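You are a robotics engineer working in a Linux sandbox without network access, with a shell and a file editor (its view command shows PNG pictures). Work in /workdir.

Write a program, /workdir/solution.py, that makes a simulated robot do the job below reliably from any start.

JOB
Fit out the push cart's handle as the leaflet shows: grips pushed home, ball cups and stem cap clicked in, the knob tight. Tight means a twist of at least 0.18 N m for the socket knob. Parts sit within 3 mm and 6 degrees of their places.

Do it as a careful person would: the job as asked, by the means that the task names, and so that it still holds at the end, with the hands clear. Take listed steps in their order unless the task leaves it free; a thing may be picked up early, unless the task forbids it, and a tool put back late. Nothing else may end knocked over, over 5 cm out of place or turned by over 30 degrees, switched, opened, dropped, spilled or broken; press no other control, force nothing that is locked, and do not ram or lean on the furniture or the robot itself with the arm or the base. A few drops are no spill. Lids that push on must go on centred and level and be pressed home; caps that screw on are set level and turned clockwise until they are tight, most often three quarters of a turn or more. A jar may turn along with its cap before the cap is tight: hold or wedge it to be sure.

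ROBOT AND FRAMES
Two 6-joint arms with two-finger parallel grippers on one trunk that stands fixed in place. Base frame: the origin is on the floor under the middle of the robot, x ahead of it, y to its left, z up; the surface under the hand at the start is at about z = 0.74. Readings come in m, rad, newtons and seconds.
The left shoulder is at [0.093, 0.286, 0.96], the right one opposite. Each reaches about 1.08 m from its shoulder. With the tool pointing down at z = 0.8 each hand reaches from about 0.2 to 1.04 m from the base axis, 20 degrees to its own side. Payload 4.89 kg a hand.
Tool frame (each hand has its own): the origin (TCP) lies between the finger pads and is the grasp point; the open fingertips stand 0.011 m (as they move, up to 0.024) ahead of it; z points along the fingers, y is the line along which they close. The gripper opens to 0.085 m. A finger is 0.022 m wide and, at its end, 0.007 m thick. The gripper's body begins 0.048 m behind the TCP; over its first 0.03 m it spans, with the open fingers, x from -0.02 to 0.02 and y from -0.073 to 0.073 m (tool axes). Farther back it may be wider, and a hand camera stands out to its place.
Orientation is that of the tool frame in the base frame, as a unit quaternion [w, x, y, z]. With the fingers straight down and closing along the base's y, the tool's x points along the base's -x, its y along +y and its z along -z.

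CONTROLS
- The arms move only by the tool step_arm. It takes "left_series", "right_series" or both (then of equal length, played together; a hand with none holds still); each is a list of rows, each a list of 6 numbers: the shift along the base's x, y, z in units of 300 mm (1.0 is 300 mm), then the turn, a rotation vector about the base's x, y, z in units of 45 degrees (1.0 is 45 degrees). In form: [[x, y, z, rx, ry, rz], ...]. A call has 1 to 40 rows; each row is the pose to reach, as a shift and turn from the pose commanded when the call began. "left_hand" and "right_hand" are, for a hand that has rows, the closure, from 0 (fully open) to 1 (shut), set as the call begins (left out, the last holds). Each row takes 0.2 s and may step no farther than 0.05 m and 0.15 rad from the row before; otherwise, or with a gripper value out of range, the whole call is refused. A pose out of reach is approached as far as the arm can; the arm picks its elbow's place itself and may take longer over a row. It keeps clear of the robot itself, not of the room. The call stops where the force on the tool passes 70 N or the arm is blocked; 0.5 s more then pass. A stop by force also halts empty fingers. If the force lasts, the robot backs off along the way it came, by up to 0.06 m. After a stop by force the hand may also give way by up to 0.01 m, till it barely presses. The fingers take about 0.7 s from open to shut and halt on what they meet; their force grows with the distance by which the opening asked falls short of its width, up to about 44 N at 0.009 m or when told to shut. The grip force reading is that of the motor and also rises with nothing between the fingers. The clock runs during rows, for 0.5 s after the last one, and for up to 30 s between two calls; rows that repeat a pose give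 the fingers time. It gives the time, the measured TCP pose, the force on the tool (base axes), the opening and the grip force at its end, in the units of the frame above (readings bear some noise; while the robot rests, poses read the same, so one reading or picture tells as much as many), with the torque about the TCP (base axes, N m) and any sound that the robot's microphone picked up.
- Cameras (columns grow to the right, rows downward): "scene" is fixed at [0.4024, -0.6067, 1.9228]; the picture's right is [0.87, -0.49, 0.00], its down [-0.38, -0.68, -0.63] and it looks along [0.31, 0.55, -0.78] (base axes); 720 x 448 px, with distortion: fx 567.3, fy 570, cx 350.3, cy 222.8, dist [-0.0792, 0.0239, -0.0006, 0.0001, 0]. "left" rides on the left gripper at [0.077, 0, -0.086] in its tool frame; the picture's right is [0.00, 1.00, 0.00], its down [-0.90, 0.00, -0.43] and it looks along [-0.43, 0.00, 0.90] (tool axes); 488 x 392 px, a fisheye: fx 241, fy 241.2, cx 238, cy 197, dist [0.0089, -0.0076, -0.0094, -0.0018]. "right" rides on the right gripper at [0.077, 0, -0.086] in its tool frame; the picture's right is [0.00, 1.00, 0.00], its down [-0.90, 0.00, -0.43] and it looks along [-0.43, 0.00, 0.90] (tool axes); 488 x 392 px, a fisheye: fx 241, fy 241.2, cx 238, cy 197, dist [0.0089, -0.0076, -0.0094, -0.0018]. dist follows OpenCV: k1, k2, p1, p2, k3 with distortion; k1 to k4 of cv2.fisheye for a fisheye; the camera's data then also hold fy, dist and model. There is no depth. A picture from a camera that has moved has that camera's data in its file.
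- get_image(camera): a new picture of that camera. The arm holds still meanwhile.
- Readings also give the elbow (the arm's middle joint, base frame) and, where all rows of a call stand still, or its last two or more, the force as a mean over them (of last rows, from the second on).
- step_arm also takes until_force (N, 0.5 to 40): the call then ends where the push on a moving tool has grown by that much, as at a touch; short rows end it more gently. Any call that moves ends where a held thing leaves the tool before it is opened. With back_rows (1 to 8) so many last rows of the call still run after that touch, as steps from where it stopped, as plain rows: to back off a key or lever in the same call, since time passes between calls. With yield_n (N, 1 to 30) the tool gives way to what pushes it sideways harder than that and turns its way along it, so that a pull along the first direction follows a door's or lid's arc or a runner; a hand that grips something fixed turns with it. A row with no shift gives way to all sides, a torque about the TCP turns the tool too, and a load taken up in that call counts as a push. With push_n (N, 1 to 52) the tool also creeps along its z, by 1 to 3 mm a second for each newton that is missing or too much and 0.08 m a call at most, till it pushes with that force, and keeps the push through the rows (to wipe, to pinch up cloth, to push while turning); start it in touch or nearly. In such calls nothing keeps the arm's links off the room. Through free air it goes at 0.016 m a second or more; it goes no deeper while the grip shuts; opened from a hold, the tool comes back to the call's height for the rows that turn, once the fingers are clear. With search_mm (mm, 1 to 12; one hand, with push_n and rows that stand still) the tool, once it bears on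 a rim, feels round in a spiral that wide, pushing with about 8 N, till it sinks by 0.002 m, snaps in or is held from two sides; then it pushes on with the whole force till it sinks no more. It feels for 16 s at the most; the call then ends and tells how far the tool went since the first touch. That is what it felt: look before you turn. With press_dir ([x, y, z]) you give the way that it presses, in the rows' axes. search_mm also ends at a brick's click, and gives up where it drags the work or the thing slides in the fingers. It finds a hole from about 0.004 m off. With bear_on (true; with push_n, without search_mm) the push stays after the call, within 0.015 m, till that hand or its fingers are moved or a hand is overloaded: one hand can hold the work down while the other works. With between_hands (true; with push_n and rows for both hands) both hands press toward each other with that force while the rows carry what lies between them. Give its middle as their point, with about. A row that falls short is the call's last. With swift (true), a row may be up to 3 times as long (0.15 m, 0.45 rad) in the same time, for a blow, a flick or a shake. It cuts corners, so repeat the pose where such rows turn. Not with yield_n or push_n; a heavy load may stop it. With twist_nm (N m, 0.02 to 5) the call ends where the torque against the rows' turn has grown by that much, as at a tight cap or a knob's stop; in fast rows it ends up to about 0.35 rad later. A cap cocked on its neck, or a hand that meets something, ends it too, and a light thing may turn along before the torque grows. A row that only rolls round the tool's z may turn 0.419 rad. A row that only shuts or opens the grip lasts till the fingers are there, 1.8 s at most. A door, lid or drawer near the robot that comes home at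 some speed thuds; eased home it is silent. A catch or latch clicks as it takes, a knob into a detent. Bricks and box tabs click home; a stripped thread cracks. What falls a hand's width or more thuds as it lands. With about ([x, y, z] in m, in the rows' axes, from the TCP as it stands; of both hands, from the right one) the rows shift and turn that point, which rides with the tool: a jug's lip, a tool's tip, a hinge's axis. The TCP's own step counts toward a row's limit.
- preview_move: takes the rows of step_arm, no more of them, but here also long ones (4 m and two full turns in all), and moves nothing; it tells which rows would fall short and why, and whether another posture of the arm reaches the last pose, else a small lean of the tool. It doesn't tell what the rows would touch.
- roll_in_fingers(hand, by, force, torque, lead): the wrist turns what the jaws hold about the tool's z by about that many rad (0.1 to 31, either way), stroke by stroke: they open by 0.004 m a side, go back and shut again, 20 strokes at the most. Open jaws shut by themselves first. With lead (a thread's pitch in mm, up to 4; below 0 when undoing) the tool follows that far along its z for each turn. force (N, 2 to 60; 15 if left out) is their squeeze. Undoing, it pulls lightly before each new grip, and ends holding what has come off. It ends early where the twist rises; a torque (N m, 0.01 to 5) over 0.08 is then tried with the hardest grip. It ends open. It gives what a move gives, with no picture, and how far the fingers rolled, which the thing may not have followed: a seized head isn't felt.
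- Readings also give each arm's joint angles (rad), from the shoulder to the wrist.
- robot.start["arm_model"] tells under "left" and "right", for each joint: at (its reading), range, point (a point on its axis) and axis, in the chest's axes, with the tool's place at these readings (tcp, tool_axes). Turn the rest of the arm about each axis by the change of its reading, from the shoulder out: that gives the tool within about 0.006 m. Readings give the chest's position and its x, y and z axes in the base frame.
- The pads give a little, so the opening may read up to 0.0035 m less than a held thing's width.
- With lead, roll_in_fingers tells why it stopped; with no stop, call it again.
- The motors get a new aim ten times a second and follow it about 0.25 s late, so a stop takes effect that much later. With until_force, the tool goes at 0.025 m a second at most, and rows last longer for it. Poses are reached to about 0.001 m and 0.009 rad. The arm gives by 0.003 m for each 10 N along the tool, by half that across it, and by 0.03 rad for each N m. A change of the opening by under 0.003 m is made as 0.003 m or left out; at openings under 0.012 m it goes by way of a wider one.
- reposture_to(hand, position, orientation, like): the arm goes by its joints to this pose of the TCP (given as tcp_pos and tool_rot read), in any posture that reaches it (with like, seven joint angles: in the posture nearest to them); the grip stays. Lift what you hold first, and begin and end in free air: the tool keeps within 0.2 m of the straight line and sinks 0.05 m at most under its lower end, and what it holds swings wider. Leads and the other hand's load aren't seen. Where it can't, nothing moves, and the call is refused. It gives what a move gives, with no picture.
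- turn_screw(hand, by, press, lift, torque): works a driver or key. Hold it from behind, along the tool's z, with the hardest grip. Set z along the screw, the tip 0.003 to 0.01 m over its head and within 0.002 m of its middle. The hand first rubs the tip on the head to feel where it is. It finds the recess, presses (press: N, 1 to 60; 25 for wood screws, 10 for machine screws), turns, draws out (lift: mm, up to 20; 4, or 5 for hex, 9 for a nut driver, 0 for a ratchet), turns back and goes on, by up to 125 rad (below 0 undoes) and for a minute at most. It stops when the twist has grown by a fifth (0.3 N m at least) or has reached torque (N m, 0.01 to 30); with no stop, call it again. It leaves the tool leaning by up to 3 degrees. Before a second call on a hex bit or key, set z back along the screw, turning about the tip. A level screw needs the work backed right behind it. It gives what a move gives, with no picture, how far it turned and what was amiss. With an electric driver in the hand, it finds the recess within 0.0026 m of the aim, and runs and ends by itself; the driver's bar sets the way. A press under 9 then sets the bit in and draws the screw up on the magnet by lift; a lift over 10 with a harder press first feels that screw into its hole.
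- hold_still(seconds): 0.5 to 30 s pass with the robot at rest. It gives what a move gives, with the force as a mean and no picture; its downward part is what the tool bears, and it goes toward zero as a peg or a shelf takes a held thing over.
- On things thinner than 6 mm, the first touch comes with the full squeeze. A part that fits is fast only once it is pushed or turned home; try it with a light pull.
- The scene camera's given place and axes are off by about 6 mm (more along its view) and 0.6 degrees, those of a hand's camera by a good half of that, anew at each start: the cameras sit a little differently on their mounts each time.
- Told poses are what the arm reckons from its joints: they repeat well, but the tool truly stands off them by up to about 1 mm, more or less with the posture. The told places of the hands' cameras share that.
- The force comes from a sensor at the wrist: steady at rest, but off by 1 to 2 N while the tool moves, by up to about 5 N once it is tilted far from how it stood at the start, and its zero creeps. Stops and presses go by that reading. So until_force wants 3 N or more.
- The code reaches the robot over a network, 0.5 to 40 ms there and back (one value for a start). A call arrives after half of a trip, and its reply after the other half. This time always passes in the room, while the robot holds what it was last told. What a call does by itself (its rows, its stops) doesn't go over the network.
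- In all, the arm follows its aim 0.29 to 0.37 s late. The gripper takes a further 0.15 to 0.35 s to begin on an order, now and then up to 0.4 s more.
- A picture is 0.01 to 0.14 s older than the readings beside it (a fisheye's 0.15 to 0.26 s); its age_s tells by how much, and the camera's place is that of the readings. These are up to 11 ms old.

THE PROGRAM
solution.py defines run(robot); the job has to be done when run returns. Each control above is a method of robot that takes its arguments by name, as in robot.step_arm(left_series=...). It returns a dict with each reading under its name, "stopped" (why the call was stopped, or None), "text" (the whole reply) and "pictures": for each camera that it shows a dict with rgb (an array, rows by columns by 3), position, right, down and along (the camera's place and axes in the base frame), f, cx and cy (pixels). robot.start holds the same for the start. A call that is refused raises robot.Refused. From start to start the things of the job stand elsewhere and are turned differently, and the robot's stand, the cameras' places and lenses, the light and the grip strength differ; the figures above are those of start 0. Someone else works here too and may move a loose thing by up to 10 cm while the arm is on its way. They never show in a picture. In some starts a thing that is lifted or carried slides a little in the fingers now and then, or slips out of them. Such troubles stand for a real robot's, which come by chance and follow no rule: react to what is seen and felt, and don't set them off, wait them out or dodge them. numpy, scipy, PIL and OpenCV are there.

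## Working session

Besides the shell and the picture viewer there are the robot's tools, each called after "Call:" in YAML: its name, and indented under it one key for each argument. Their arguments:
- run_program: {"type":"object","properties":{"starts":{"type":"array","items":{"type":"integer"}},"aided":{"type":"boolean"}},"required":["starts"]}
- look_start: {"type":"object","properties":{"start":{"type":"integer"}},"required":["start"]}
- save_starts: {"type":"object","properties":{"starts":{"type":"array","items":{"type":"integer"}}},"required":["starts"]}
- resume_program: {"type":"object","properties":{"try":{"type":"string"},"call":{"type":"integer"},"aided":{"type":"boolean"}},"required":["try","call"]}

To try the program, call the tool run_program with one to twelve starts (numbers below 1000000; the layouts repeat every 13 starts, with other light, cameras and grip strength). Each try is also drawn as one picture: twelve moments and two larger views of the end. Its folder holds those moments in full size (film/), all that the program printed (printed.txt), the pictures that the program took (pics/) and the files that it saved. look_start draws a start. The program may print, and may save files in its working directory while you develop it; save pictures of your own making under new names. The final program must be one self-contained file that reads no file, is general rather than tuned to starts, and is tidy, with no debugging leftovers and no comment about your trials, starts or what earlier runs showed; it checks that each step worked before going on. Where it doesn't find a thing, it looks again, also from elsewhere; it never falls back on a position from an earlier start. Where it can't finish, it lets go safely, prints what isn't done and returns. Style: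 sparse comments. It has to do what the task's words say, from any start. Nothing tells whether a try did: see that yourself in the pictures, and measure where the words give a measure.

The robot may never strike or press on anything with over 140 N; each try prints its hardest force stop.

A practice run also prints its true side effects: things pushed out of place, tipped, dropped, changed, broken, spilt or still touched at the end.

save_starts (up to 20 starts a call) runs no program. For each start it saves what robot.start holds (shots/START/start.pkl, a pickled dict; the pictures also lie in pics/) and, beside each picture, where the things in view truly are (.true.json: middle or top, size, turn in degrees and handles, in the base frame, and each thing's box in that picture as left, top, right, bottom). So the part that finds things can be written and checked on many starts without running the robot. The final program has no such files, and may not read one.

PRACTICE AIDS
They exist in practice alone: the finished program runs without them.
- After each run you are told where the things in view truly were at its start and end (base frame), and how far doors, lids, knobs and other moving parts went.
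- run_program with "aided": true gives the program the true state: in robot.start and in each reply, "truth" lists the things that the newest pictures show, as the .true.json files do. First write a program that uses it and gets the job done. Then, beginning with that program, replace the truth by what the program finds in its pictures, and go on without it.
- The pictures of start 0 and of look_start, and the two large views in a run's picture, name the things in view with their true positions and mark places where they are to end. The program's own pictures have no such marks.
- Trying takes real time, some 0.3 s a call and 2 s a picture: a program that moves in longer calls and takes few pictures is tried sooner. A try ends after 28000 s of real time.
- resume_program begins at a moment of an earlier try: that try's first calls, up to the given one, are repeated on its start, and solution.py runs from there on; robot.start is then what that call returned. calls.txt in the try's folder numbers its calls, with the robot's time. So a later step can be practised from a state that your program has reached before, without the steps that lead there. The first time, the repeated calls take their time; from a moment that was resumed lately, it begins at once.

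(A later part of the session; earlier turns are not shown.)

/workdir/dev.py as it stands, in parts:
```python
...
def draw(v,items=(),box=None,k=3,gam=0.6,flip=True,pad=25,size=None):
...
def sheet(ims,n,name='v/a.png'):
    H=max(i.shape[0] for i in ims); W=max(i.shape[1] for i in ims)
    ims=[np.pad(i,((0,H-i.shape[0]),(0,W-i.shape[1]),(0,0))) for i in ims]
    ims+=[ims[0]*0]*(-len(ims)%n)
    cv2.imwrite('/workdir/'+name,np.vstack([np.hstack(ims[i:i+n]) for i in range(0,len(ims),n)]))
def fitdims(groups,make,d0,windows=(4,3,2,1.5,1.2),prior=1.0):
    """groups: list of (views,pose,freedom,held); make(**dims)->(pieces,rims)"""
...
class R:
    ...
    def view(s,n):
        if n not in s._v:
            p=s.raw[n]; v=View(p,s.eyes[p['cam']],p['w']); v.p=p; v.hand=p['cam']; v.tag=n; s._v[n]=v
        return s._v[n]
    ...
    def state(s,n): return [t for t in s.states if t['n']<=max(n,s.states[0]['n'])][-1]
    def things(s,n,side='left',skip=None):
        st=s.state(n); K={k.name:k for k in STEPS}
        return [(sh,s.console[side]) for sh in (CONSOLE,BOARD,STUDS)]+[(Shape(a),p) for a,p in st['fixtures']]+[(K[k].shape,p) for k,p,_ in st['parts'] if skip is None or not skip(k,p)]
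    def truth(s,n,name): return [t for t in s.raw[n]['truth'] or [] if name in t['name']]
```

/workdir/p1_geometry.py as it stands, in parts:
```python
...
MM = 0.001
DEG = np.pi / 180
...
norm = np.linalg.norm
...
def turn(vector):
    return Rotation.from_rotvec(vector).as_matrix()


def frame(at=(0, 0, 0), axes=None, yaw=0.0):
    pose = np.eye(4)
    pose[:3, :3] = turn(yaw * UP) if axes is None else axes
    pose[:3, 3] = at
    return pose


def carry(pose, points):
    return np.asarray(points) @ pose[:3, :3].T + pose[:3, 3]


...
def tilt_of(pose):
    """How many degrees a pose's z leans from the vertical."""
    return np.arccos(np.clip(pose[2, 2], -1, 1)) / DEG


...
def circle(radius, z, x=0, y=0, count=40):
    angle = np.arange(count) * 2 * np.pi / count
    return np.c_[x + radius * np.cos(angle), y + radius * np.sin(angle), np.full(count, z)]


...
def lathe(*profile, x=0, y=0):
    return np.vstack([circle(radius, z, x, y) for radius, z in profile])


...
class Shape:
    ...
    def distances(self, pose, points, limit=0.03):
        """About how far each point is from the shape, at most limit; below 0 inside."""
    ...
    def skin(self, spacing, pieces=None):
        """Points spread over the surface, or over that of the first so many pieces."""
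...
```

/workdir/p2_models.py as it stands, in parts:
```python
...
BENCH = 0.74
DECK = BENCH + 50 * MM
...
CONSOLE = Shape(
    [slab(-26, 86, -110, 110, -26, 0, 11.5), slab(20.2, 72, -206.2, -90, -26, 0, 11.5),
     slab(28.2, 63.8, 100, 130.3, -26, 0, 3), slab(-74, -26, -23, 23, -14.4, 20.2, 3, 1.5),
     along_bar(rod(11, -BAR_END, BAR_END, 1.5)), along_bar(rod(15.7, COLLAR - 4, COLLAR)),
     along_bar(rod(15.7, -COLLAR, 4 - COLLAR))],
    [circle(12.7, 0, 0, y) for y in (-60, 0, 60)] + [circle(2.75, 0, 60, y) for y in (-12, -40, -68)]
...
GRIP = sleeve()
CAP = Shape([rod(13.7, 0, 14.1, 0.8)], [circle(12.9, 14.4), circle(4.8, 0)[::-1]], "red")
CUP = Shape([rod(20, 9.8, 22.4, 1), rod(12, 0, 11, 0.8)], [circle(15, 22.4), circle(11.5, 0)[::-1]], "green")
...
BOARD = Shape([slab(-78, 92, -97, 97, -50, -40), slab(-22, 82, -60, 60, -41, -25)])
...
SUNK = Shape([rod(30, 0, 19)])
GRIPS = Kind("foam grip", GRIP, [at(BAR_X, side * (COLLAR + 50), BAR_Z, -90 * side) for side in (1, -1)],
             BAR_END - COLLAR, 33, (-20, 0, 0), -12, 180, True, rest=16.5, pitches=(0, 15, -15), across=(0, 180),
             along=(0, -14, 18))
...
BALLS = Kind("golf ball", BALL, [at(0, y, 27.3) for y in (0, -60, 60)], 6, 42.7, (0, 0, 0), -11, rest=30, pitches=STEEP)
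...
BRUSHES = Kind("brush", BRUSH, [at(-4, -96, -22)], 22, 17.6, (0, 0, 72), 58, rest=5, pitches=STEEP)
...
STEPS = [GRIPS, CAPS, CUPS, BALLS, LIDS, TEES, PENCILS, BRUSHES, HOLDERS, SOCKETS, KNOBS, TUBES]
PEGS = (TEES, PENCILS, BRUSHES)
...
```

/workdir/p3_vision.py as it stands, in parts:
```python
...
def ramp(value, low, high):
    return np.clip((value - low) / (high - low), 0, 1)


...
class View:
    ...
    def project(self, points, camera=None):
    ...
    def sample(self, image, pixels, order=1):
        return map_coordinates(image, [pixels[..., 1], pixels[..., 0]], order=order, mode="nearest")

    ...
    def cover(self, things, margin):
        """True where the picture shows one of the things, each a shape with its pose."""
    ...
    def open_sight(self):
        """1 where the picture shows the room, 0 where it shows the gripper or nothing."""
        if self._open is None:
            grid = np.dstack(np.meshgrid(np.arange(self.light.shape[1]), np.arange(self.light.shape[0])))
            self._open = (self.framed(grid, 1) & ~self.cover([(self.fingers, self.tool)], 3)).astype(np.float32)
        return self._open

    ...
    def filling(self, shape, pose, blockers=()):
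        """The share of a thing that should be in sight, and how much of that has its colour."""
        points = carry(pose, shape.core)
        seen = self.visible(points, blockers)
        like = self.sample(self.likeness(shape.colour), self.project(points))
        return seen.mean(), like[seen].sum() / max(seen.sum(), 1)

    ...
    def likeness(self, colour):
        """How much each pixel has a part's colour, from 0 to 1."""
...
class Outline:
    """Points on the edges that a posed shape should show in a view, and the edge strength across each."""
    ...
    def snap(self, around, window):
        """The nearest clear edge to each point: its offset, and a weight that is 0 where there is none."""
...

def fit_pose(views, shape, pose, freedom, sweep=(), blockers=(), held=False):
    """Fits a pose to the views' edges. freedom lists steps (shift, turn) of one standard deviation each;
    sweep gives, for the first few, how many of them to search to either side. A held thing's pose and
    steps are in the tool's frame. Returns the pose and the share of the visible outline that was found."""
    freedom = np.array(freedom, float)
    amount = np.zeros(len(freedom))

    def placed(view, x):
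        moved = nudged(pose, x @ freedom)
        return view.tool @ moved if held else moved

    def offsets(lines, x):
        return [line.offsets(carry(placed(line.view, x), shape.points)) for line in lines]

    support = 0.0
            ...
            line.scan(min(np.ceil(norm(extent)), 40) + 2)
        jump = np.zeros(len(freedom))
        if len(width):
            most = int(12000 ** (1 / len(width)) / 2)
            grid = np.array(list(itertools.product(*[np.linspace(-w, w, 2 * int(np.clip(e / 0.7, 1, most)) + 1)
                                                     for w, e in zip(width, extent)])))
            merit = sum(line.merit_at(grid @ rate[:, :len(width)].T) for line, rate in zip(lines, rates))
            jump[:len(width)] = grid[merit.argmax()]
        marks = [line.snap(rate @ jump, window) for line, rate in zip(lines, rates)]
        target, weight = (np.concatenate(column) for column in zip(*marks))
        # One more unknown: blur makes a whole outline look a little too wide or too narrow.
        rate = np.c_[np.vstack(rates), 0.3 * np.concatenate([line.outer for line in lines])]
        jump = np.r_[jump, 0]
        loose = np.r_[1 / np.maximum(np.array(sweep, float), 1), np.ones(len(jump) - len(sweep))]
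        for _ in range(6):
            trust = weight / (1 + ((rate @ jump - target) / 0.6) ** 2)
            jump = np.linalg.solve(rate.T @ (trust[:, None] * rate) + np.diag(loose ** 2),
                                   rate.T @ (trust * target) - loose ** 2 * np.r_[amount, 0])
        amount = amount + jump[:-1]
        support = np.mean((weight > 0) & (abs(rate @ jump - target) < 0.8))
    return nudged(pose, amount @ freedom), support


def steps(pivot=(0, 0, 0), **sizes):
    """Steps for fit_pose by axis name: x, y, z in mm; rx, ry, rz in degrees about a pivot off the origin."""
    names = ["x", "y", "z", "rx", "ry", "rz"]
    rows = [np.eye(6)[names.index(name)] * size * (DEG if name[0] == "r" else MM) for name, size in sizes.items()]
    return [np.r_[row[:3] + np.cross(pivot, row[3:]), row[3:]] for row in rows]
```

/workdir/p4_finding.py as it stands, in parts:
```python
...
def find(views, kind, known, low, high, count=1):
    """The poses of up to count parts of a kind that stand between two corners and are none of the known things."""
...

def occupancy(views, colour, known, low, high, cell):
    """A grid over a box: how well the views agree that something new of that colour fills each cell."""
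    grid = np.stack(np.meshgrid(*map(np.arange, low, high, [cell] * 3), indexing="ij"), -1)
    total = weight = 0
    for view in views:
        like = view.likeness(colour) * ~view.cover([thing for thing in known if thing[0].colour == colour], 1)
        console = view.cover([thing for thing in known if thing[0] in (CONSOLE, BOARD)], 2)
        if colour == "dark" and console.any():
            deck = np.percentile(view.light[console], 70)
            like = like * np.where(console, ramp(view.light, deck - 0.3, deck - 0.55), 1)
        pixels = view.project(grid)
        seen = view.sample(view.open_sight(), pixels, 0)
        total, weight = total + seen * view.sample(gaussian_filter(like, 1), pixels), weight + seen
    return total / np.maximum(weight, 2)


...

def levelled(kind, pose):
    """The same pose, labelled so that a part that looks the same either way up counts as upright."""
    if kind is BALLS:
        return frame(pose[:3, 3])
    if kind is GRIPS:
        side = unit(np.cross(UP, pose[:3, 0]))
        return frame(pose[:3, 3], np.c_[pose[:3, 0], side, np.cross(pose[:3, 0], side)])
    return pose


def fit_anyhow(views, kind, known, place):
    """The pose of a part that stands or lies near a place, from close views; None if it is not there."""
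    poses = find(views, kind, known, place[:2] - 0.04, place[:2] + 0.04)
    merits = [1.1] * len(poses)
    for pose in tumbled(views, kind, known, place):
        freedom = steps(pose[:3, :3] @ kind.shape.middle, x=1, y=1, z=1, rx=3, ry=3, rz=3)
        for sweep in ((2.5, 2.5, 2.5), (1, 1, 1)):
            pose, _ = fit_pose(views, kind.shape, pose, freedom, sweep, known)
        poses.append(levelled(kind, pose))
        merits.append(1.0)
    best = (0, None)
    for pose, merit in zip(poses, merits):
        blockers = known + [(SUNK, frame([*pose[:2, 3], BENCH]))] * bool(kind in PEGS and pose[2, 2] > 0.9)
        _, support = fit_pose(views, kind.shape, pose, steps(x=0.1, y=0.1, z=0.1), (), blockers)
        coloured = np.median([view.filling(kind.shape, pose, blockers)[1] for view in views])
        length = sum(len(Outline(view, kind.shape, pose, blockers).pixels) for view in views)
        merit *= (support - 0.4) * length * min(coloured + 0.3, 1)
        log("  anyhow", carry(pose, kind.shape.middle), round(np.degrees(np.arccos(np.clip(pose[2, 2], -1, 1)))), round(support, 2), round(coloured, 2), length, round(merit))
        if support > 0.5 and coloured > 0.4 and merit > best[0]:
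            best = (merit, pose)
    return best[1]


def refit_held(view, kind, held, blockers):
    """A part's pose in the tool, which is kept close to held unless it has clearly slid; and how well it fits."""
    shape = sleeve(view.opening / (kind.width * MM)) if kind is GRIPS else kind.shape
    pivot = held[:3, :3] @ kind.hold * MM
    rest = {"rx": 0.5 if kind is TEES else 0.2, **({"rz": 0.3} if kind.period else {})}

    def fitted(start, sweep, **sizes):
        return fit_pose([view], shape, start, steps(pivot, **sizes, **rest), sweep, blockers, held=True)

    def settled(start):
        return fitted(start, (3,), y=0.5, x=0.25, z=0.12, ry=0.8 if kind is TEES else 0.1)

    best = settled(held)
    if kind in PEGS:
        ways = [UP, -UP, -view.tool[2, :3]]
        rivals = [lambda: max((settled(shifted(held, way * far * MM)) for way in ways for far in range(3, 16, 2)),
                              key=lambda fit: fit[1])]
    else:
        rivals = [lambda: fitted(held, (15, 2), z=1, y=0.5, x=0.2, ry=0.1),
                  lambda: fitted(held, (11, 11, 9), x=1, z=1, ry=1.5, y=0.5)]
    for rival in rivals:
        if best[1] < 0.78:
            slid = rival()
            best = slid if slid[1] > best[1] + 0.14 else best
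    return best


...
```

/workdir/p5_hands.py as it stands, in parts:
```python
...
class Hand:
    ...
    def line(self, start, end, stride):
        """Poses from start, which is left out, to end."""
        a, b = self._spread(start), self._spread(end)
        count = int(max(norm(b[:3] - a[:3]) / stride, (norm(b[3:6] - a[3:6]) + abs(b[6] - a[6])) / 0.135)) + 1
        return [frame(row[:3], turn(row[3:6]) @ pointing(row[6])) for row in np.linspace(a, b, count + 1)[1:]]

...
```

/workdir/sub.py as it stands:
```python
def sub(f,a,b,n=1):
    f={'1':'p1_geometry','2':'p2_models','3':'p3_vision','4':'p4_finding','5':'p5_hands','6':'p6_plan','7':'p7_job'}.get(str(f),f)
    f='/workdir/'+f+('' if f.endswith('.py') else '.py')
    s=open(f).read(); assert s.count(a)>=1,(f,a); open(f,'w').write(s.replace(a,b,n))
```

```bash
cd /workdir; grep -E "TROUBLE|GAVE|aside|refound|DROPPED|thud|crack|Traceback|drawing" runs/013_start*/log.txt | cut -c1-220; sed -n '/STATE.*stem cap/,$p' runs/013_start12/log.txt | cut -c1-200 | head -70
```

```text
runs/013_start10/log.txt:   > ===== aside drink holder left 15.0 [0.838, 0.4549, 0.7401] [0, 0] 0
runs/013_start10/log.txt:   > ===== aside foam grip right 7.0 [0.6517, 0.152, 0.7568] [0, 0] 0
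runs/013_start10/log.txt:   > ===== aside umbrella tube right 15.0 [0.8627, -0.1805, 0.74] [0, 0] 0
runs/013_start12/log.txt:   > ===== aside drink holder left 15.0 [0.853, 0.38, 0.74] [0, 0] 0
runs/013_start12/log.txt:   > ===== aside foam grip left 5.5 [0.6517, 0.032, 0.7567] [0, 0] 0
runs/013_start12/log.txt:   | heard: thud
runs/013_start12/log.txt:   > TROUBLE the part left the fingers
runs/013_start12/log.txt:   | heard: thud
runs/013_start12/log.txt:   > GAVE UP no stem cap was found
runs/013_start14/log.txt:   > ===== aside umbrella tube right 15.0 [0.9377, -0.1203, 0.74] [-15, -15] 0
runs/013_start14/log.txt:   | heard: thud
runs/013_start14/log.txt:   > TROUBLE the part left the fingers
runs/013_start14/log.txt:   > GAVE UP no stem cap was found
runs/013_start4/log.txt:   > refound foam grip [0.6386, 0.0482, 0.7568] 0 TRUE ([0.637, 0.048, 0.757], 6)
runs/013_start4/log.txt:   > TROUBLE the foam grip has moved
runs/013_start4/log.txt:   > ===== aside foam grip right 7.9 [0.6557, 0.152, 0.7568] [0, 0] 0
runs/013_start8/log.txt:   > ===== aside knob left 0.0 [0.6653, -0.0776, 0.7401] [0, 0] 0
runs/013_start9/log.txt:   > ===== aside foam grip right 8.6 [0.6517, 0.182, 0.7567] [0, 0] 0
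runs/013_start9/log.txt:   > refound foam grip [0.6755, 0.2292, 0.7569] 0 TRUE ([0.676, 0.23, 0.757], 18)
runs/013_start9/log.txt:   > TROUBLE the foam grip has moved
runs/013_start9/log.txt:   > ===== aside umbrella socket right 15.0 [0.6559, -0.1381, 0.74] [0, 0] 0
runs/013_start9/log.txt:   > TROUBLE the part left the fingers
runs/013_start9/log.txt:   > refound ball cup [0.8572, 0.443, 0.7512] 0 TRUE ([0.857, 0.443, 0.751], 0)
STATE 87 stem cap
   > ===== stem cap left 15.0 1.21 [0, 0]
88 r 12  t 187.0 [0.6196, -0.3798, 0.9997] F [-0.2, 0.8, 0.1] M [-0.1, -0.01, 0.0] w 0.0395 0.0
89 l 10 {left_hand: 0.48} t 189.7 [0.6723, 0.325, 0.796] F [-0.2, 0.2, 0.4] M [-0.02, -0.03, 0.0] w 0.0441 0.0
90 look left
   > sighted stem cap [0.44 0.33 0.02 0.   0.   0.  ] 0.89
91 l 1  t 190.7 [0.6735, 0.3242, 0.7901] F [0.3, 0.1, 0.4] M [-0.01, 0.05, -0.01] w 0.0441 0.1
92 l 3 {until_force: 6} t 192.3 [0.6726, 0.3249, 0.7665] F [0.1, 0.1, 0.3] M [-0.02, 0.01, 0.0] w 0.0441 0.0
93 l 1 {left_hand: 1.0} t 194.5 [0.6726, 0.3249, 0.7665] F [0.3, -0.2, 0.4] M [0.02, 0.04, 0.01] w 0.0273 41.9
   > grasp miss [ 0.34 -0.04 -0.29 -6.68  3.41 -4.21] 0.0273
94 l 3  t 195.8 [0.6725, 0.3248, 0.7905] F [-0.2, 0.0, -0.1] M [0.0, -0.03, -0.01] w 0.0273 41.8
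95 l 17  t 198.5 [0.7177, 0.1942, 0.8749] F [0.2, -0.1, 0.2] M [0.01, 0.03, -0.01] w 0.0 33.8
   | heard: thud
   | stopped in row 10 (left hand): the held thing left the tool
   > TROUBLE the part left the fingers
96 l 13 {left_hand: 0.0} t 201.8 [0.7179, 0.1942, 0.9498] F [0.1, 0.2, -0.1] M [-0.02, 0.02, -0.02] w 0.0851 0.1
   | heard: thud
97 look left
98 l 13 {left_hand: 0.0} t 205.1 [0.7179, 0.194, 0.9498] F [0.5, 0.2, -0.1] M [-0.03, 0.07, -0.01] w 0.0851 0.1
99 look left
100 l 13 {left_hand: 0.0} t 208.5 [0.7179, 0.1939, 0.9498] F [0.3, 0.0, 0.5] M [0.0, 0.04, -0.01] w 0.0851 0.1
101 look left
102 l 14 {left_hand: 0.0} t 212.2 [0.7001, 0.4503, 0.9605] F [0.2, 0.6, 0.2] M [-0.09, 0.02, -0.01] w 0.0851 0.1
103 look left
104 l 7 {left_hand: 0.0} t 214.4 [0.9011, 0.4496, 0.9595] F [-0.1, 0.0, -0.2] M [-0.01, -0.02, -0.01] w 0.0851 0.1
105 look left
106 l 9 {left_hand: 0.0} t 216.9 [0.7004, 0.2201, 0.9602] F [0.3, 0.4, 0.1] M [-0.06, 0.04, -0.02] w 0.0851 0.1
107 look left
108 l 7 {left_hand: 0.0} t 219.0 [0.9008, 0.2205, 0.9597] F [-0.4, 0.1, 0.0] M [-0.03, -0.05, -0.02] w 0.0851 0.0
109 look left
110 l 9  t 221.6 [0.6203, 0.4591, 1.0006] F [0.3, 0.4, 0.4] M [-0.04, 0.04, -0.01] w 0.0851 0.1
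111 r 11 {right_hand: 0.0} t 224.5 [0.6995, -0.019, 0.96] F [-0.6, 0.3, 0.1] M [-0.03, -0.09, 0.01] w 0.0851 0.1
112 look right
113 r 7 {right_hand: 0.0} t 226.6 [0.9003, -0.0201, 0.9603] F [-0.2, 0.9, 0.1] M [-0.08, 0.01, -0.03] w 0.0851 0.0
114 look right
115 r 9 {right_hand: 0.0} t 229.1 [0.7, -0.2589, 0.96] F [0.0, 0.3, 0.1] M [-0.02, 0.01, 0.0] w 0.0851 0.0
116 look right
117 r 7 {right_hand: 0.0} t 231.3 [0.9004, -0.2598, 0.96] F [-0.7, 0.7, -0.1] M [-0.06, -0.08, -0.03] w 0.0851 0.1
118 look right
119 r 7  t 236.2 [0.62, -0.3798, 0.9996] F [0.1, -0.1, 0.2] M [0.03, 0.04, 0.0] w 0.0851 0.0
120 l 13 {left_hand: 0.0} t 239.5 [0.9572, 0.148, 0.8444] F [0.0, 0.3, -0.1] M [-0.06, 0.0, -0.03] w 0.0851 0.0
121 look left
122 l 11  t 242.5 [0.621, 0.4597, 0.9998] F [-0.3, 0.1, 0.2] M [0.0, -0.05, -0.01] w 0.0851 0.1
123 r 13 {right_hand: 0.0} t 245.8 [0.9384, -0.0541, 0.8618] F [-0.7, 0.9, -0.2] M [-0.08, -0.07, -0.05] w 0.0851 0.1
124 look right
125 r 4 {right_hand: 0.0} t 247.3 [0.9337, 0.0008, 0.8499] F [-0.5, 0.7, -0.3] M [-0.04, -0.06, -0.03] w 0.0851 0.0
126 look right
127 r 12  t 250.5 [0.6194, -0.3792, 0.9996] F [-0.8, 0.4, 0.5] M [-0.06, -0.09, -0.01] w 0.0851 0.1
128 l 12 {left_hand: 0.0} t 253.6 [0.7546, 0.0891, 0.9502] F [0.5, 0.3, 0.1] M [-0.05, 0.07, 0.0] w 0.0851 0.1
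129 look left
130 l 13 {left_hand: 0.0} t 257.0 [0.7553, 0.0898, 0.9499] F [0.3, -0.2, 0.2] M [0.02, 0.03, -0.01] w 0.0851 0.0
131 look left
132 l 13 {left_hand: 0.0} t 260.3 [0.7547, 0.0897, 0.9499] F [0.4, 0.5, -0.3] M [-0.08, 0.05, -0.01] w 0.0851 0.0
133 look left
134 l 14 {left_hand: 0.0} t 264.1 [0.7003, 0.4503, 0.9597] F [0.2, -0.3, 0.0] M [0.04, 0.02, 0.0] w 0.0851 0.0
135 look left
136 l 7 {left_hand: 0.0} t 266.2 [0.901, 0.45, 0.9599] F [0.0, 0.1, -0.2] M [-0.03, -0.01, -0.01] w 0.0851 0.0
137 look left
138 l 9 {left_hand: 0.0} t 268.7 [0.7004, 0.2203, 0.9597] F [0.5, -0.1, -0.1] M [0.0, 0.07, -0.01] w 0.0851 0.1
139 look left
140 l 7 {left_hand: 0.0} t 270.9 [0.9009, 0.2201, 0.9602] F [0.3, 0.4, -0.5] M [-0.08, 0.02, -0.02] w 0.0851 0.1
141 look left
142 l 9  t 273.4 [0.6204, 0.4598, 1.0002] F [0.3, 0.1, 0.0] M [-0.01, 0.05, -0.01] w 0.0851 0.1
143 r 11 {right_hand: 0.0} t 276.3 [0.6999, -0.0196, 0.9602] F [-0.1, 0.1, -0.2] M [-0.02, -0.02, -0.01] w 0.0851 0.2
144 look right
145 r 7 {right_hand: 0.0} t 278.4 [0.8996, -0.02, 0.9601] F [-0.5, 0.3, 0.0] M [-0.01, -0.04, -0.01] w 0.0851 0.1
146 look right
147 r 9 {right_hand: 0.0} t 281.0 [0.6995, -0.259, 0.9606] F [0.0, 0.7, -0.1] M [-0.08, 0.0, -0.01] w 0.0851 0.0
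148 look right
149 r 7 {right_hand: 0.0} t 283.1 [0.9002, -0.2597, 0.9596] F [-0.8, 0.9, 0.1] M [-0.08, -0.08, -0.02] w 0.0851 0.0
```

```bash
cd /workdir && sed -n '/STATE.*stem cap/,$p' runs/013_start14/log.txt | cut -c1-200 | head -90
```

```text
STATE 78 stem cap
   > ===== stem cap left 15.0 1.21 [0, 0]
79 l 19 {left_hand: 0.48} t 163.2 [0.6578, 0.2614, 0.7961] F [0.1, 0.7, -0.3] M [-0.1, 0.03, 0.01] w 0.0444 0.0
80 look left
   > sighted stem cap [-0.4  -0.15 -0.01  0.    0.    0.  ] 0.89
81 l 1  t 164.1 [0.6566, 0.2619, 0.7903] F [0.1, -0.2, 0.2] M [0.02, 0.03, 0.01] w 0.0444 0.2
82 l 3 {until_force: 6} t 165.7 [0.6564, 0.2613, 0.766] F [0.7, 0.3, 0.2] M [-0.04, 0.11, 0.01] w 0.0444 0.0
83 l 1 {left_hand: 1.0} t 167.3 [0.6564, 0.2613, 0.766] F [1.0, 0.6, 0.1] M [-0.09, 0.14, 0.0] w 0.0276 44.1
   > grasp miss [ 0.16  0.3   0.29 -1.55  2.65 -6.4 ] 0.0276
84 l 3  t 168.5 [0.6562, 0.2613, 0.7905] F [0.8, 0.2, 0.0] M [-0.03, 0.13, -0.02] w 0.0276 43.4
85 l 15  t 171.1 [0.7378, 0.1203, 0.8748] F [0.8, 0.4, -0.3] M [-0.06, 0.12, 0.0] w 0.0 35.4
   | heard: thud
   | stopped in row 10 (left hand): the held thing left the tool
   > TROUBLE the part left the fingers
86 l 13 {left_hand: 0.0} t 174.3 [0.7384, 0.12, 0.9501] F [0.3, 0.9, -0.9] M [-0.14, 0.04, -0.01] w 0.0848 0.1
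87 look left
88 l 13 {left_hand: 0.0} t 177.6 [0.7378, 0.1199, 0.949] F [0.5, -0.3, -0.1] M [0.05, 0.09, 0.0] w 0.0848 0.1
89 look left
90 l 13 {left_hand: 0.0} t 180.8 [0.7377, 0.1199, 0.9497] F [0.3, 0.2, 0.2] M [-0.04, 0.05, -0.02] w 0.0848 0.0
91 look left
92 l 19 {left_hand: 0.0} t 185.6 [0.7031, 0.138, 0.864] F [0.3, 0.3, -0.4] M [-0.04, 0.05, 0.02] w 0.0848 0.0
93 l 9 {left_hand: 0.0} t 188.0 [0.6906, 0.1446, 0.8328] F [1.2, 0.1, 0.1] M [-0.03, 0.18, 0.01] w 0.0848 0.0
94 look left
95 l 17 {left_hand: 0.0} t 192.1 [0.6582, 0.1735, 0.8118] F [0.4, 0.1, -0.2] M [0.0, 0.05, 0.0] w 0.0848 0.1
96 look left
97 l 19 {left_hand: 0.0} t 196.6 [0.6984, 0.1888, 0.8315] F [0.4, 0.5, 0.1] M [-0.09, 0.05, 0.0] w 0.0848 0.1
98 look left
   >   anyhow [0.6838, 0.1667, 0.7473] 0 0.43 1.0 259 9
   >   anyhow [0.6815, 0.1667, 0.75] 90 0.47 1.0 175 12
   >   anyhow [0.6835, 0.1679, 0.7503] 94 0.42 1.0 177 3
   >   anyhow [0.6827, 0.1679, 0.7503] 86 0.39 1.0 176 -2
   >   anyhow [0.6822, 0.1681, 0.7513] 95 0.35 1.0 173 -8
   >   anyhow [0.6818, 0.1691, 0.7502] 93 0.41 1.0 185 2
   >   anyhow [0.6824, 0.1673, 0.7508] 89 0.41 1.0 176 2
99 l 19  t 202.6 [0.6205, 0.4607, 1.0] F [0.3, 0.1, -0.5] M [0.0, 0.05, 0.0] w 0.0848 0.1
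100 r 15 {right_hand: 0.0} t 206.2 [0.6095, -0.0252, 0.8888] F [1.0, -1.0, 0.4] M [0.13, 0.12, 0.0] w 0.0852 0.1
101 look right
102 r 17 {right_hand: 0.0} t 210.3 [0.5857, -0.0606, 0.8896] F [0.3, -0.1, 0.4] M [0.01, 0.04, 0.0] w 0.0852 0.1
103 look right
104 r 17 {right_hand: 0.0} t 214.3 [0.6273, -0.0673, 0.8895] F [1.2, -1.2, 0.5] M [0.16, 0.17, 0.0] w 0.0852 0.1
105 look right
   >   anyhow [0.5805, -0.0804, 0.8434] 93 0.28 0.0 193 -7
   >   anyhow [0.5709, -0.0722, 0.8461] 92 0.37 0.0 195 -2
   >   anyhow [0.5746, -0.0764, 0.849] 80 0.34 0.0 200 -4
   >   anyhow [0.5783, -0.078, 0.844] 94 0.27 0.0 186 -7
   >   anyhow [0.5727, -0.0753, 0.8518] 52 0.26 0.0 257 -11
   >   anyhow [0.5721, -0.0756, 0.8429] 97 0.33 0.0 196 -4
106 r 18  t 220.0 [0.6195, -0.3794, 0.9998] F [0.4, -1.0, 0.8] M [0.14, 0.06, 0.0] w 0.0852 0.0
107 l 5 {left_hand: 0.0} t 221.7 [0.7005, 0.4498, 0.9598] F [0.4, 0.4, 0.2] M [-0.07, 0.08, 0.0] w 0.0848 0.1
108 look left
109 l 7 {left_hand: 0.0} t 223.7 [0.9001, 0.4497, 0.9594] F [-0.3, 0.8, -0.9] M [-0.1, -0.09, -0.06] w 0.0848 0.1
110 look left
111 l 9 {left_hand: 0.0} t 226.2 [0.7009, 0.2208, 0.9599] F [0.6, -0.2, -0.9] M [0.01, 0.1, 0.0] w 0.0848 0.1
112 look left
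113 l 7 {left_hand: 0.0} t 228.2 [0.9003, 0.2197, 0.96] F [0.1, 0.9, -0.7] M [-0.13, -0.02, -0.08] w 0.0848 0.1
114 look left
115 l 9  t 230.7 [0.6204, 0.4603, 0.9999] F [0.1, 0.8, -0.2] M [-0.1, 0.02, 0.0] w 0.0848 0.1
116 r 11 {right_hand: 0.0} t 233.5 [0.7, -0.0194, 0.9604] F [0.6, -1.0, 0.8] M [0.14, 0.06, -0.01] w 0.0852 0.1
117 look right
118 r 7 {right_hand: 0.0} t 235.5 [0.8998, -0.0202, 0.9595] F [-0.5, -0.9, 0.3] M [0.09, -0.06, 0.05] w 0.0852 0.1
119 look right
120 r 9 {right_hand: 0.0} t 238.0 [0.6997, -0.2591, 0.9602] F [0.5, -1.7, 0.2] M [0.24, 0.07, -0.01] w 0.0852 0.0
121 look right
122 r 7 {right_hand: 0.0} t 240.0 [0.8998, -0.26, 0.9606] F [-0.2, -0.9, 0.1] M [0.1, -0.03, 0.05] w 0.0852 0.0
123 look right
124 r 7  t 245.1 [0.6196, -0.3794, 1.0003] F [0.8, -0.7, 0.2] M [0.1, 0.12, -0.02] w 0.0852 0.0
125 l 13 {left_hand: 0.0} t 248.3 [0.943, 0.1215, 0.8437] F [0.0, 0.2, -0.5] M [-0.03, -0.01, -0.03] w 0.0848 0.3
126 look left
127 l 11  t 251.2 [0.6201, 0.4602, 1.0003] F [0.4, 0.6, -0.6] M [-0.06, 0.08, 0.0] w 0.0848 0.1
128 r 12 {right_hand: 0.0} t 254.2 [0.9131, -0.0819, 0.8791] F [-0.5, -0.8, -0.5] M [0.08, -0.1, 0.02] w 0.0852 0.1
129 look right
130 r 16 {right_hand: 0.0} t 258.1 [0.7549, 0.0914, 0.95] F [0.4, -0.2, 0.8] M [0.04, 0.06, -0.01] w 0.0852 0.1
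131 look right
132 r 13 {right_hand: 0.0} t 261.4 [0.7547, 0.0909, 0.9504] F [0.7, -0.5, 0.5] M [0.06, 0.1, -0.01] w 0.0852 0.1
133 look right
134 r 13 {right_hand: 0.0} t 264.6 [0.7545, 0.0908, 0.9501] F [0.9, -1.1, 1.0] M [0.13, 0.11, -0.02] w 0.0852 0.0
135 look right
136 r 12  t 268.2 [0.6196, -0.38, 1.0003] F [0.7, 0.0, 0.9] M [0.0, 0.1, 0.0] w 0.0852 0.1
137 l 16 {left_hand: 0.0} t 272.1 [0.6884, 0.1438, 0.8318] F [1.2, 0.1, -0.1] M [-0.03, 0.19, 0.01] w 0.0848 0.1
138 look left
139 l 17 {left_hand: 0.0} t 276.1 [0.6579, 0.1722, 0.812] F [0.5, 0.2, -0.5] M [-0.01, 0.07, 0.0] w 0.0848 0.1
140 look left
141 l 19 {left_hand: 0.0} t 280.6 [0.6971, 0.1883, 0.8326] F [0.2, 0.0, -0.3] M [0.0, 0.04, 0.0] w 0.0848 0.1
142 look left
   >   anyhow [0.6841, 0.1672, 0.7473] 0 0.46 1.0 259 16
   >   anyhow [0.6823, 0.1687, 0.7499] 94 0.44 1.0 185 7
   >   anyhow [0.6818, 0.1671, 0.7511] 90 0.4 1.0 174 -1
   >   anyhow [0.682, 0.167, 0.7507] 93 0.43 1.0 177 5
   >   anyhow [0.6816, 0.1658, 0.7493] 87 0.4 1.0 174 0
   >   anyhow [0.6809, 0.1665, 0.7488] 93 0.44 1.0 183 7
```

```bash
cd /workdir && cat > t41.py <<'EOF'
exec(open('dev.py').read())
r=R('013_14'); P=frame([0.6838,0.1667,0.74])
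sheet([draw(r.view(n),it,k=4,size=(110,110)) if it else draw(r.view(n),[],k=4,box=b) for n in (94,96,98) for it,b in [([(CAP,P)],None)]]+[draw(r.view(n),[],k=4,box=(lambda c:(c[0]-55,c[1]-55,c[0]+55,c[1]+55))(r.view(n).project(P[:3,3]+[0,0,.007]).astype(int))) for n in (94,96,98)],3)
print(r.truth(98,'cap'))
EOF
python3 t41.py
```

```text
[{'name': 'stem cap', 'centre': [0.683, 0.167, 0.747], 'size': [0.028, 0.028, 0.014], 'yaw': -98.0, 'tilt': 180, 'foot_top_z': [0.74, 0.754]}]
```

View /workdir/v/a.png

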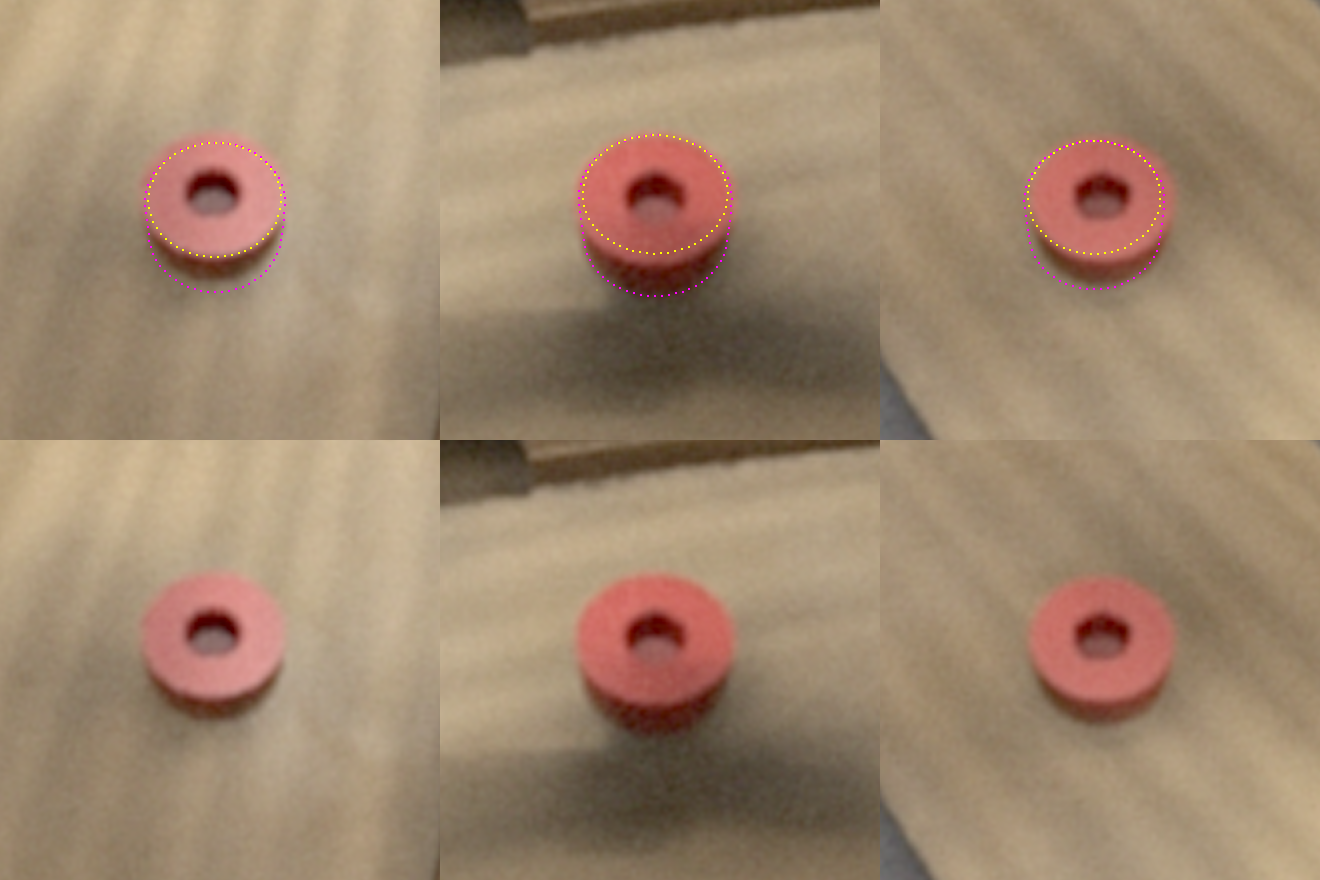

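```bash
cd /workdir && cat > t41.py <<'EOF'
exec(open('dev.py').read())
r=R('013_14'); P=frame([0.6833,0.167,0.754],turn([np.pi,0,0]))
V=[r.view(n) for n in (94,96,98,138,140,142)]
def make(r0,r1,h,rh,h1): return [lathe((r0,0),(r0,h1),(r1,h))],[circle(rh,0)[::-1]]
sh,ps=fitdims([(V,P,steps(x=1,y=1,z=1),False)],make,dict(r0=14,r1=12,h=14,rh=5,h1=9),prior=.3)
print(ps[0][:3,3])
U=[r.view(80),R('013_12').view(90)]
ims=[draw(v,[(sh,ps[0])],k=4,size=(110,110)) for v in V[:3]]
for v,c in zip(U,([.6568,.2612,.747],[.673,.325,.747])):
    c=v.project(np.array(c)).astype(int); ims.append(draw(v,[],k=4,box=(c[0]-55,c[1]-55,c[0]+55,c[1]+55)))
sheet(ims,3)
EOF
python3 t41.py
```

```text
{'r0': 14.13, 'r1': 13.36, 'h': 12.02, 'rh': 5.42, 'h1': 8.71} med 0.2
[0.6829 0.1674 0.7543]
```

View /workdir/v/a.png

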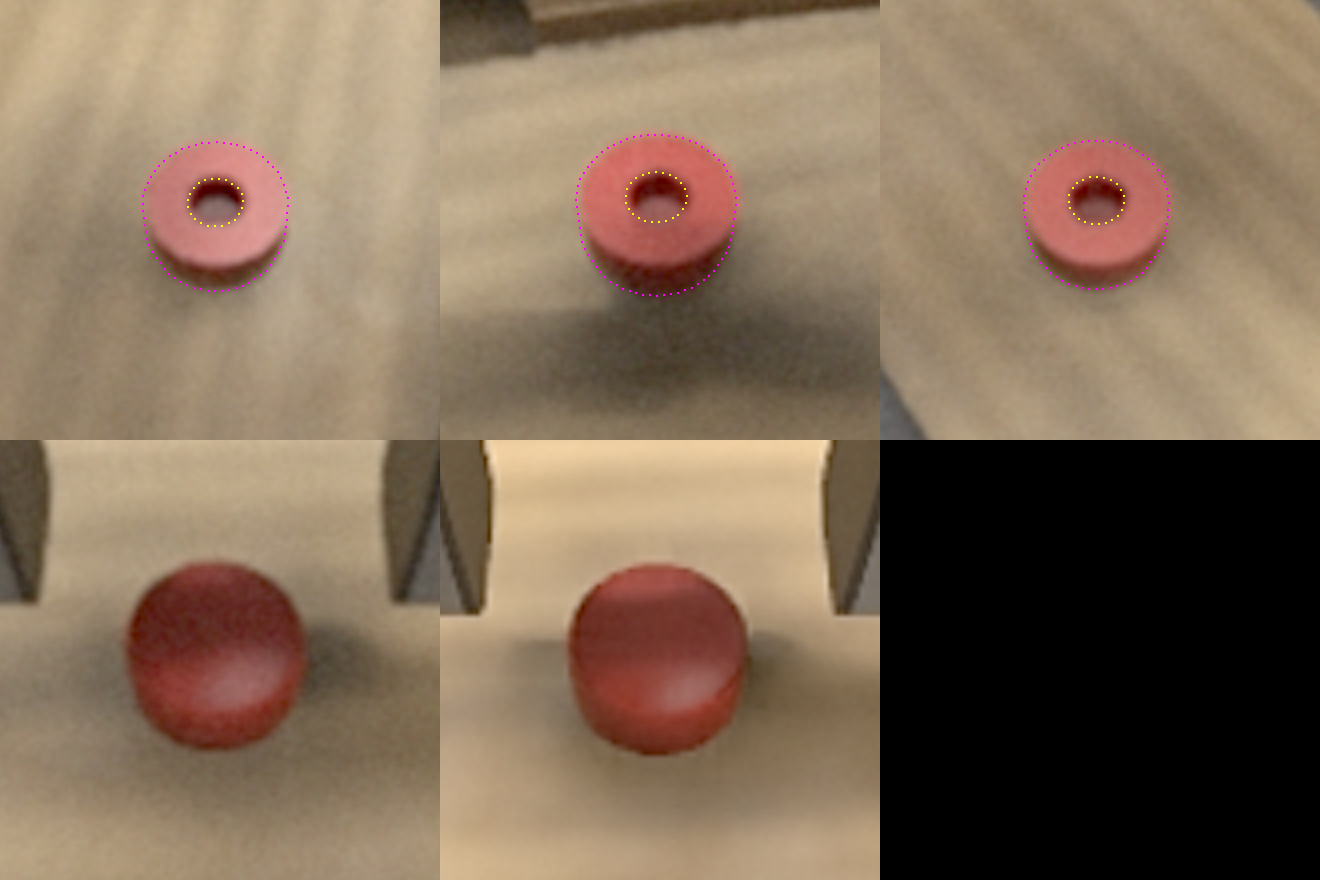

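```bash
cd /workdir && cp -r p?_*.py old/ && cat > e2.py <<'EOF'
from sub import sub
sub(2,'[circle(12.9, 14.4), circle(4.8, 0)[::-1]]','[circle(12.9, 14.4), circle(13.7, 0)[::-1], circle(5, 0)[::-1]]')
# per-view slack
sub(3,'''def fit_pose(views, shape, pose, freedom, sweep=(), blockers=(), held=False):
    """Fits a pose to the views' edges. freedom lists steps (shift, turn) of one standard deviation each;
    sweep gives, for the first few, how many of them to search to either side. A held thing's pose and
    steps are in the tool's frame. Returns the pose and the share of the visible outline that was found."""
    freedom = np.array(freedom, float)
    amount = np.zeros(len(freedom))
''','''def fit_pose(views, shape, pose, freedom, sweep=(), blockers=(), held=False, slack=0.0):
    """Fits a pose to the views' edges. freedom lists steps (shift, turn) of one standard deviation each;
    sweep gives, for the first few, how many of them to search to either side. A held thing's pose and
    steps are in the tool's frame. slack is how many pixels the views may be off from one another.
    Returns the pose and the share of the visible outline that was found."""
    freedom = np.array(freedom, float)
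    amount, drift = np.zeros(len(freedom)), np.zeros(2 * len(views))
''')
sub(3,'''        marks = [line.snap(rate @ jump, window) for line, rate in zip(lines, rates)]
''','''        drifts = [slack * np.kron([view is line.view for view in views], line.normals) for line in lines]
        marks = [line.snap(rate @ jump + off @ drift, window) for line, rate, off in zip(lines, rates, drifts)]
''')
sub(3,'''        # One more unknown: blur makes a whole outline look a little too wide or too narrow.
        rate = np.c_[np.vstack(rates), 0.3 * np.concatenate([line.outer for line in lines])]
        jump = np.r_[jump, 0]
''','''        # The last unknown: blur makes a whole outline look a little too wide or too narrow.
        rate = np.c_[np.vstack(rates), np.vstack(drifts), 0.3 * np.concatenate([line.outer for line in lines])]
        jump = np.r_[jump, drift, 0]
''')
sub(3,'np.r_[amount, 0])\n        amount = amount + jump[:-1]','np.r_[amount, 0 * drift, 0])\n        amount, drift = amount + jump[:len(amount)], jump[len(amount):-1]')
s=open('p4_finding.py').read()
a=s.index('def occupancy'); b=s.index('def levelled')
sub(4,s[a:b],'''def traces(view, colour, known):
    """How much each pixel shows something of a colour that is none of the known things."""
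    like = view.likeness(colour) * ~view.cover([thing for thing in known if thing[0].colour == colour], 1)
    console = view.cover([thing for thing in known if thing[0] in (CONSOLE, BOARD)], 2)
    if colour == "dark" and console.any():
        deck = np.percentile(view.light[console], 70)
        like = like * np.where(console, ramp(view.light, deck - 0.3, deck - 0.55), 1)
    return gaussian_filter(like * view.open_sight(), 1)


def blotches(views, kind, known, low, high):
    """Places in the air over the bench where the views show the part's colour, the likeliest first."""
    grid = np.stack(np.meshgrid(*map(np.arange, [*low, BENCH], [*high, DECK + 0.06], [3 * MM] * 3), indexing="ij"), -1)
    total = weight = 0
    for view in views:
        pixels = view.project(grid)
        total += view.sample(traces(view, kind.shape.colour, known), pixels)
        weight += view.sample(view.open_sight(), pixels, 0)
    filled = gaussian_filter((total / np.maximum(weight, 2)) ** 3, max(kind.width / 15, 1), mode="constant")
    peaks = (filled == maximum_filter(filled, 15)) & (filled > 0.03)
    places = grid[peaks][np.argsort(-filled[peaks])]
    depth = np.min([shape.distances(pose, places) for shape, pose in known], 0)
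    return list(places[depth > (-0.02 if kind is BALLS else -2 * MM)])


def tumbled(views, kind, known, place):
    """Rough poses, in any attitude, in which a part near a place covers just the pixels of its colour."""
    shape, count, random = kind.shape, 60, np.random.default_rng(0)
    inner = random.permutation(shape.skin(2 * MM, 1 if kind is BRUSHES else None))[:70]
    points = np.vstack([inner, shape.points[::len(shape.points) // 80 + 1]]) - inner.mean(0)
    images = [traces(view, shape.colour, known) for view in views]
    compass = circle(1, 0, count=14)[:, :2]

    def match(view, image, world):
        pixels = view.project(world)
        ends = np.take_along_axis(pixels, (pixels @ compass.T).argmax(-2)[..., None], -2)
        inside = view.sample(image + 0.6 * (1 - view.open_sight()), pixels[..., :len(inner), :])
        return inside.mean(-1) - 0.3 * sum(view.sample(image, ends + out * compass).mean(-1) for out in (2, 5))

    axes, places = Rotation.random(count, random_state=0).as_matrix(), np.tile(place, (count, 1))
    for spread in np.geomspace(1, 0.04, 28):
        jolts = random.normal(size=(count, 16, 6)) * np.repeat([8 * MM, 25 * DEG], 3) * spread
        jolts[:, 0] = 0
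        axes = turn(jolts[..., 3:].reshape(-1, 3)).reshape(count, -1, 3, 3) @ axes[:, None]
        places = places[:, None] + jolts[..., :3]
        world = places[:, :, None] + points @ axes.swapaxes(2, 3)
        scores = np.mean([match(view, image, world) for view, image in zip(views, images)], 0) \\
            - 30 * np.maximum(BENCH - world[..., 2].min(-1), 0)
        axes, places, scores = (column[np.arange(count), scores.argmax(1)] for column in (axes, places, scores))
    found, axis = [], 0 if kind is GRIPS else 2
    for k in np.argsort(-scores):
        if all(axes[k][:, axis] @ other[:3, axis] < 0.94 or kind.keyed and axes[k][:, 0] @ other[:3, 0] < 0.9 for other in found):
            found.append(frame(places[k] - axes[k] @ inner.mean(0), axes[k]))
            log("  rough", places[k], round(tilt_of(found[-1])), round(scores[k], 2)) if len(found) < 4 else 0
    return found[:1 if kind is BALLS else 6]


''')
s=open('p4_finding.py').read()
a=s.index('def fit_anyhow'); b=s.index('def refit_held')
sub(4,s[a:b],'''def fit_anyhow(views, kind, known, place):
    """The pose of a part that stands or lies near a place, from close views; None if it is not there."""
    shape, best = kind.shape, (0, None)
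    standing = find(views, kind, known, place[:2] - 0.04, place[:2] + 0.04)
    for index, pose in enumerate(standing + tumbled(views, kind, known, place)):
        free = index >= len(standing)
        blockers = known + [(SUNK, frame([*pose[:2, 3], BENCH]))] * (kind in PEGS and tilt_of(pose) < 25)
        freedom = steps(pose[:3, :3] @ shape.middle, x=1, y=1, **(dict(z=1, rx=3, ry=3, rz=3) if free else {}))
        for _ in range(2):
            pose, support = fit_pose(views, shape, pose, freedom, (1.5, 1.5), blockers, slack=1.0)
        coloured = np.median([view.filling(shape, pose, blockers)[1] for view in views])
        length = sum(len(Outline(view, shape, pose, blockers).pixels) for view in views)
        merit = (support - 0.4) * length * min(coloured + 0.3, 1) * (1 if free else 1.1)
        log("  anyhow", carry(pose, shape.middle), round(tilt_of(pose)), round(support, 2), round(coloured, 2), length, round(merit))
        if support > 0.5 and coloured > 0.4 and merit > best[0]:
            best = (merit, levelled(kind, pose))
    return best[1]


''')
EOF
python3 e2.py && cat > t42.py <<'EOF'
exec(open('dev.py').read())
def log(*a): print('   >',*a,flush=True)
def trial(run,ns,name,place,ims):
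    r=R(run); V=[r.view(n) for n in ns]; kind=[k for k in STEPS if name in k.name][0]
    tr=min(r.truth(ns[-1],name),key=lambda t:norm(np.array(t['centre'])-place),default=None); print('##',run,ns,tr and (tr['centre'],tr['tilt']))
    first=[p for k,p,s in r.state(ns[0])['parts'] if k==kind.name and not s]
    t=time.time(); th=r.things(ns[0],V[0].hand,skip=lambda k,p:any(p is q for q in first))
    pose=fit_anyhow(V,kind,th,np.array(place)); print('   time',round(time.time()-t,1))
    if pose is not None: ims+=[draw(v,[(kind.shape,pose)],k=3,size=(120,120)) for v in V]
if __name__=='__main__':
    ims=[]
    trial('013_14',(94,96,98),'cap',[.684,.167,.752],ims)
    trial('012_14',(115,117,119),'cup',[.879,.398,.76],ims)
    sheet(ims,3)
EOF
python3 t42.py
```

```text
## 013_14 (94, 96, 98) ([0.683, 0.167, 0.747], 180)
   >   rough [0.6834 0.1664 0.75  ] 160 0.89
   >   rough [0.6808 0.167  0.7499] 162 0.88
   >   rough [0.6844 0.1665 0.7522] 20 0.88
   >   anyhow [0.683  0.1675 0.7472] 0 0.69 1.0 259 84
   >   anyhow [0.6827 0.1675 0.7491] 173 0.78 1.0 311 119
   >   anyhow [0.6828 0.1676 0.7489] 175 0.81 1.0 313 129
   >   anyhow [0.683  0.1677 0.7498] 10 0.76 1.0 259 92
   >   anyhow [0.6829 0.1675 0.7487] 176 0.85 1.0 313 142
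   >   anyhow [0.6827 0.1675 0.7497] 10 0.76 1.0 262 93
   >   anyhow [0.6829 0.1677 0.7496] 8 0.73 1.0 262 87
   time 2.8
## 012_14 (115, 117, 119) ([0.879, 0.398, 0.757], 159)
   >   rough [0.8779 0.3975 0.764 ] 91 0.92
   >   rough [0.8789 0.3989 0.7617] 133 0.91
   >   rough [0.8799 0.3958 0.7578] 130 0.91
   >   anyhow [0.88   0.3991 0.7512] 0 0.69 1.0 285 90
   >   anyhow [0.8798 0.3929 0.7615] 94 0.57 1.0 159 26
   >   anyhow [0.8771 0.4023 0.7617] 138 0.63 1.0 250 59
   >   anyhow [0.8782 0.3955 0.7626] 133 0.63 1.0 248 57
   >   anyhow [0.8791 0.4048 0.7601] 86 0.47 1.0 180 12
   >   anyhow [0.8718 0.3975 0.7598] 63 0.45 1.0 183 8
   >   anyhow [0.8816 0.4    0.7618] 158 0.62 1.0 248 55
   time 2.3
```

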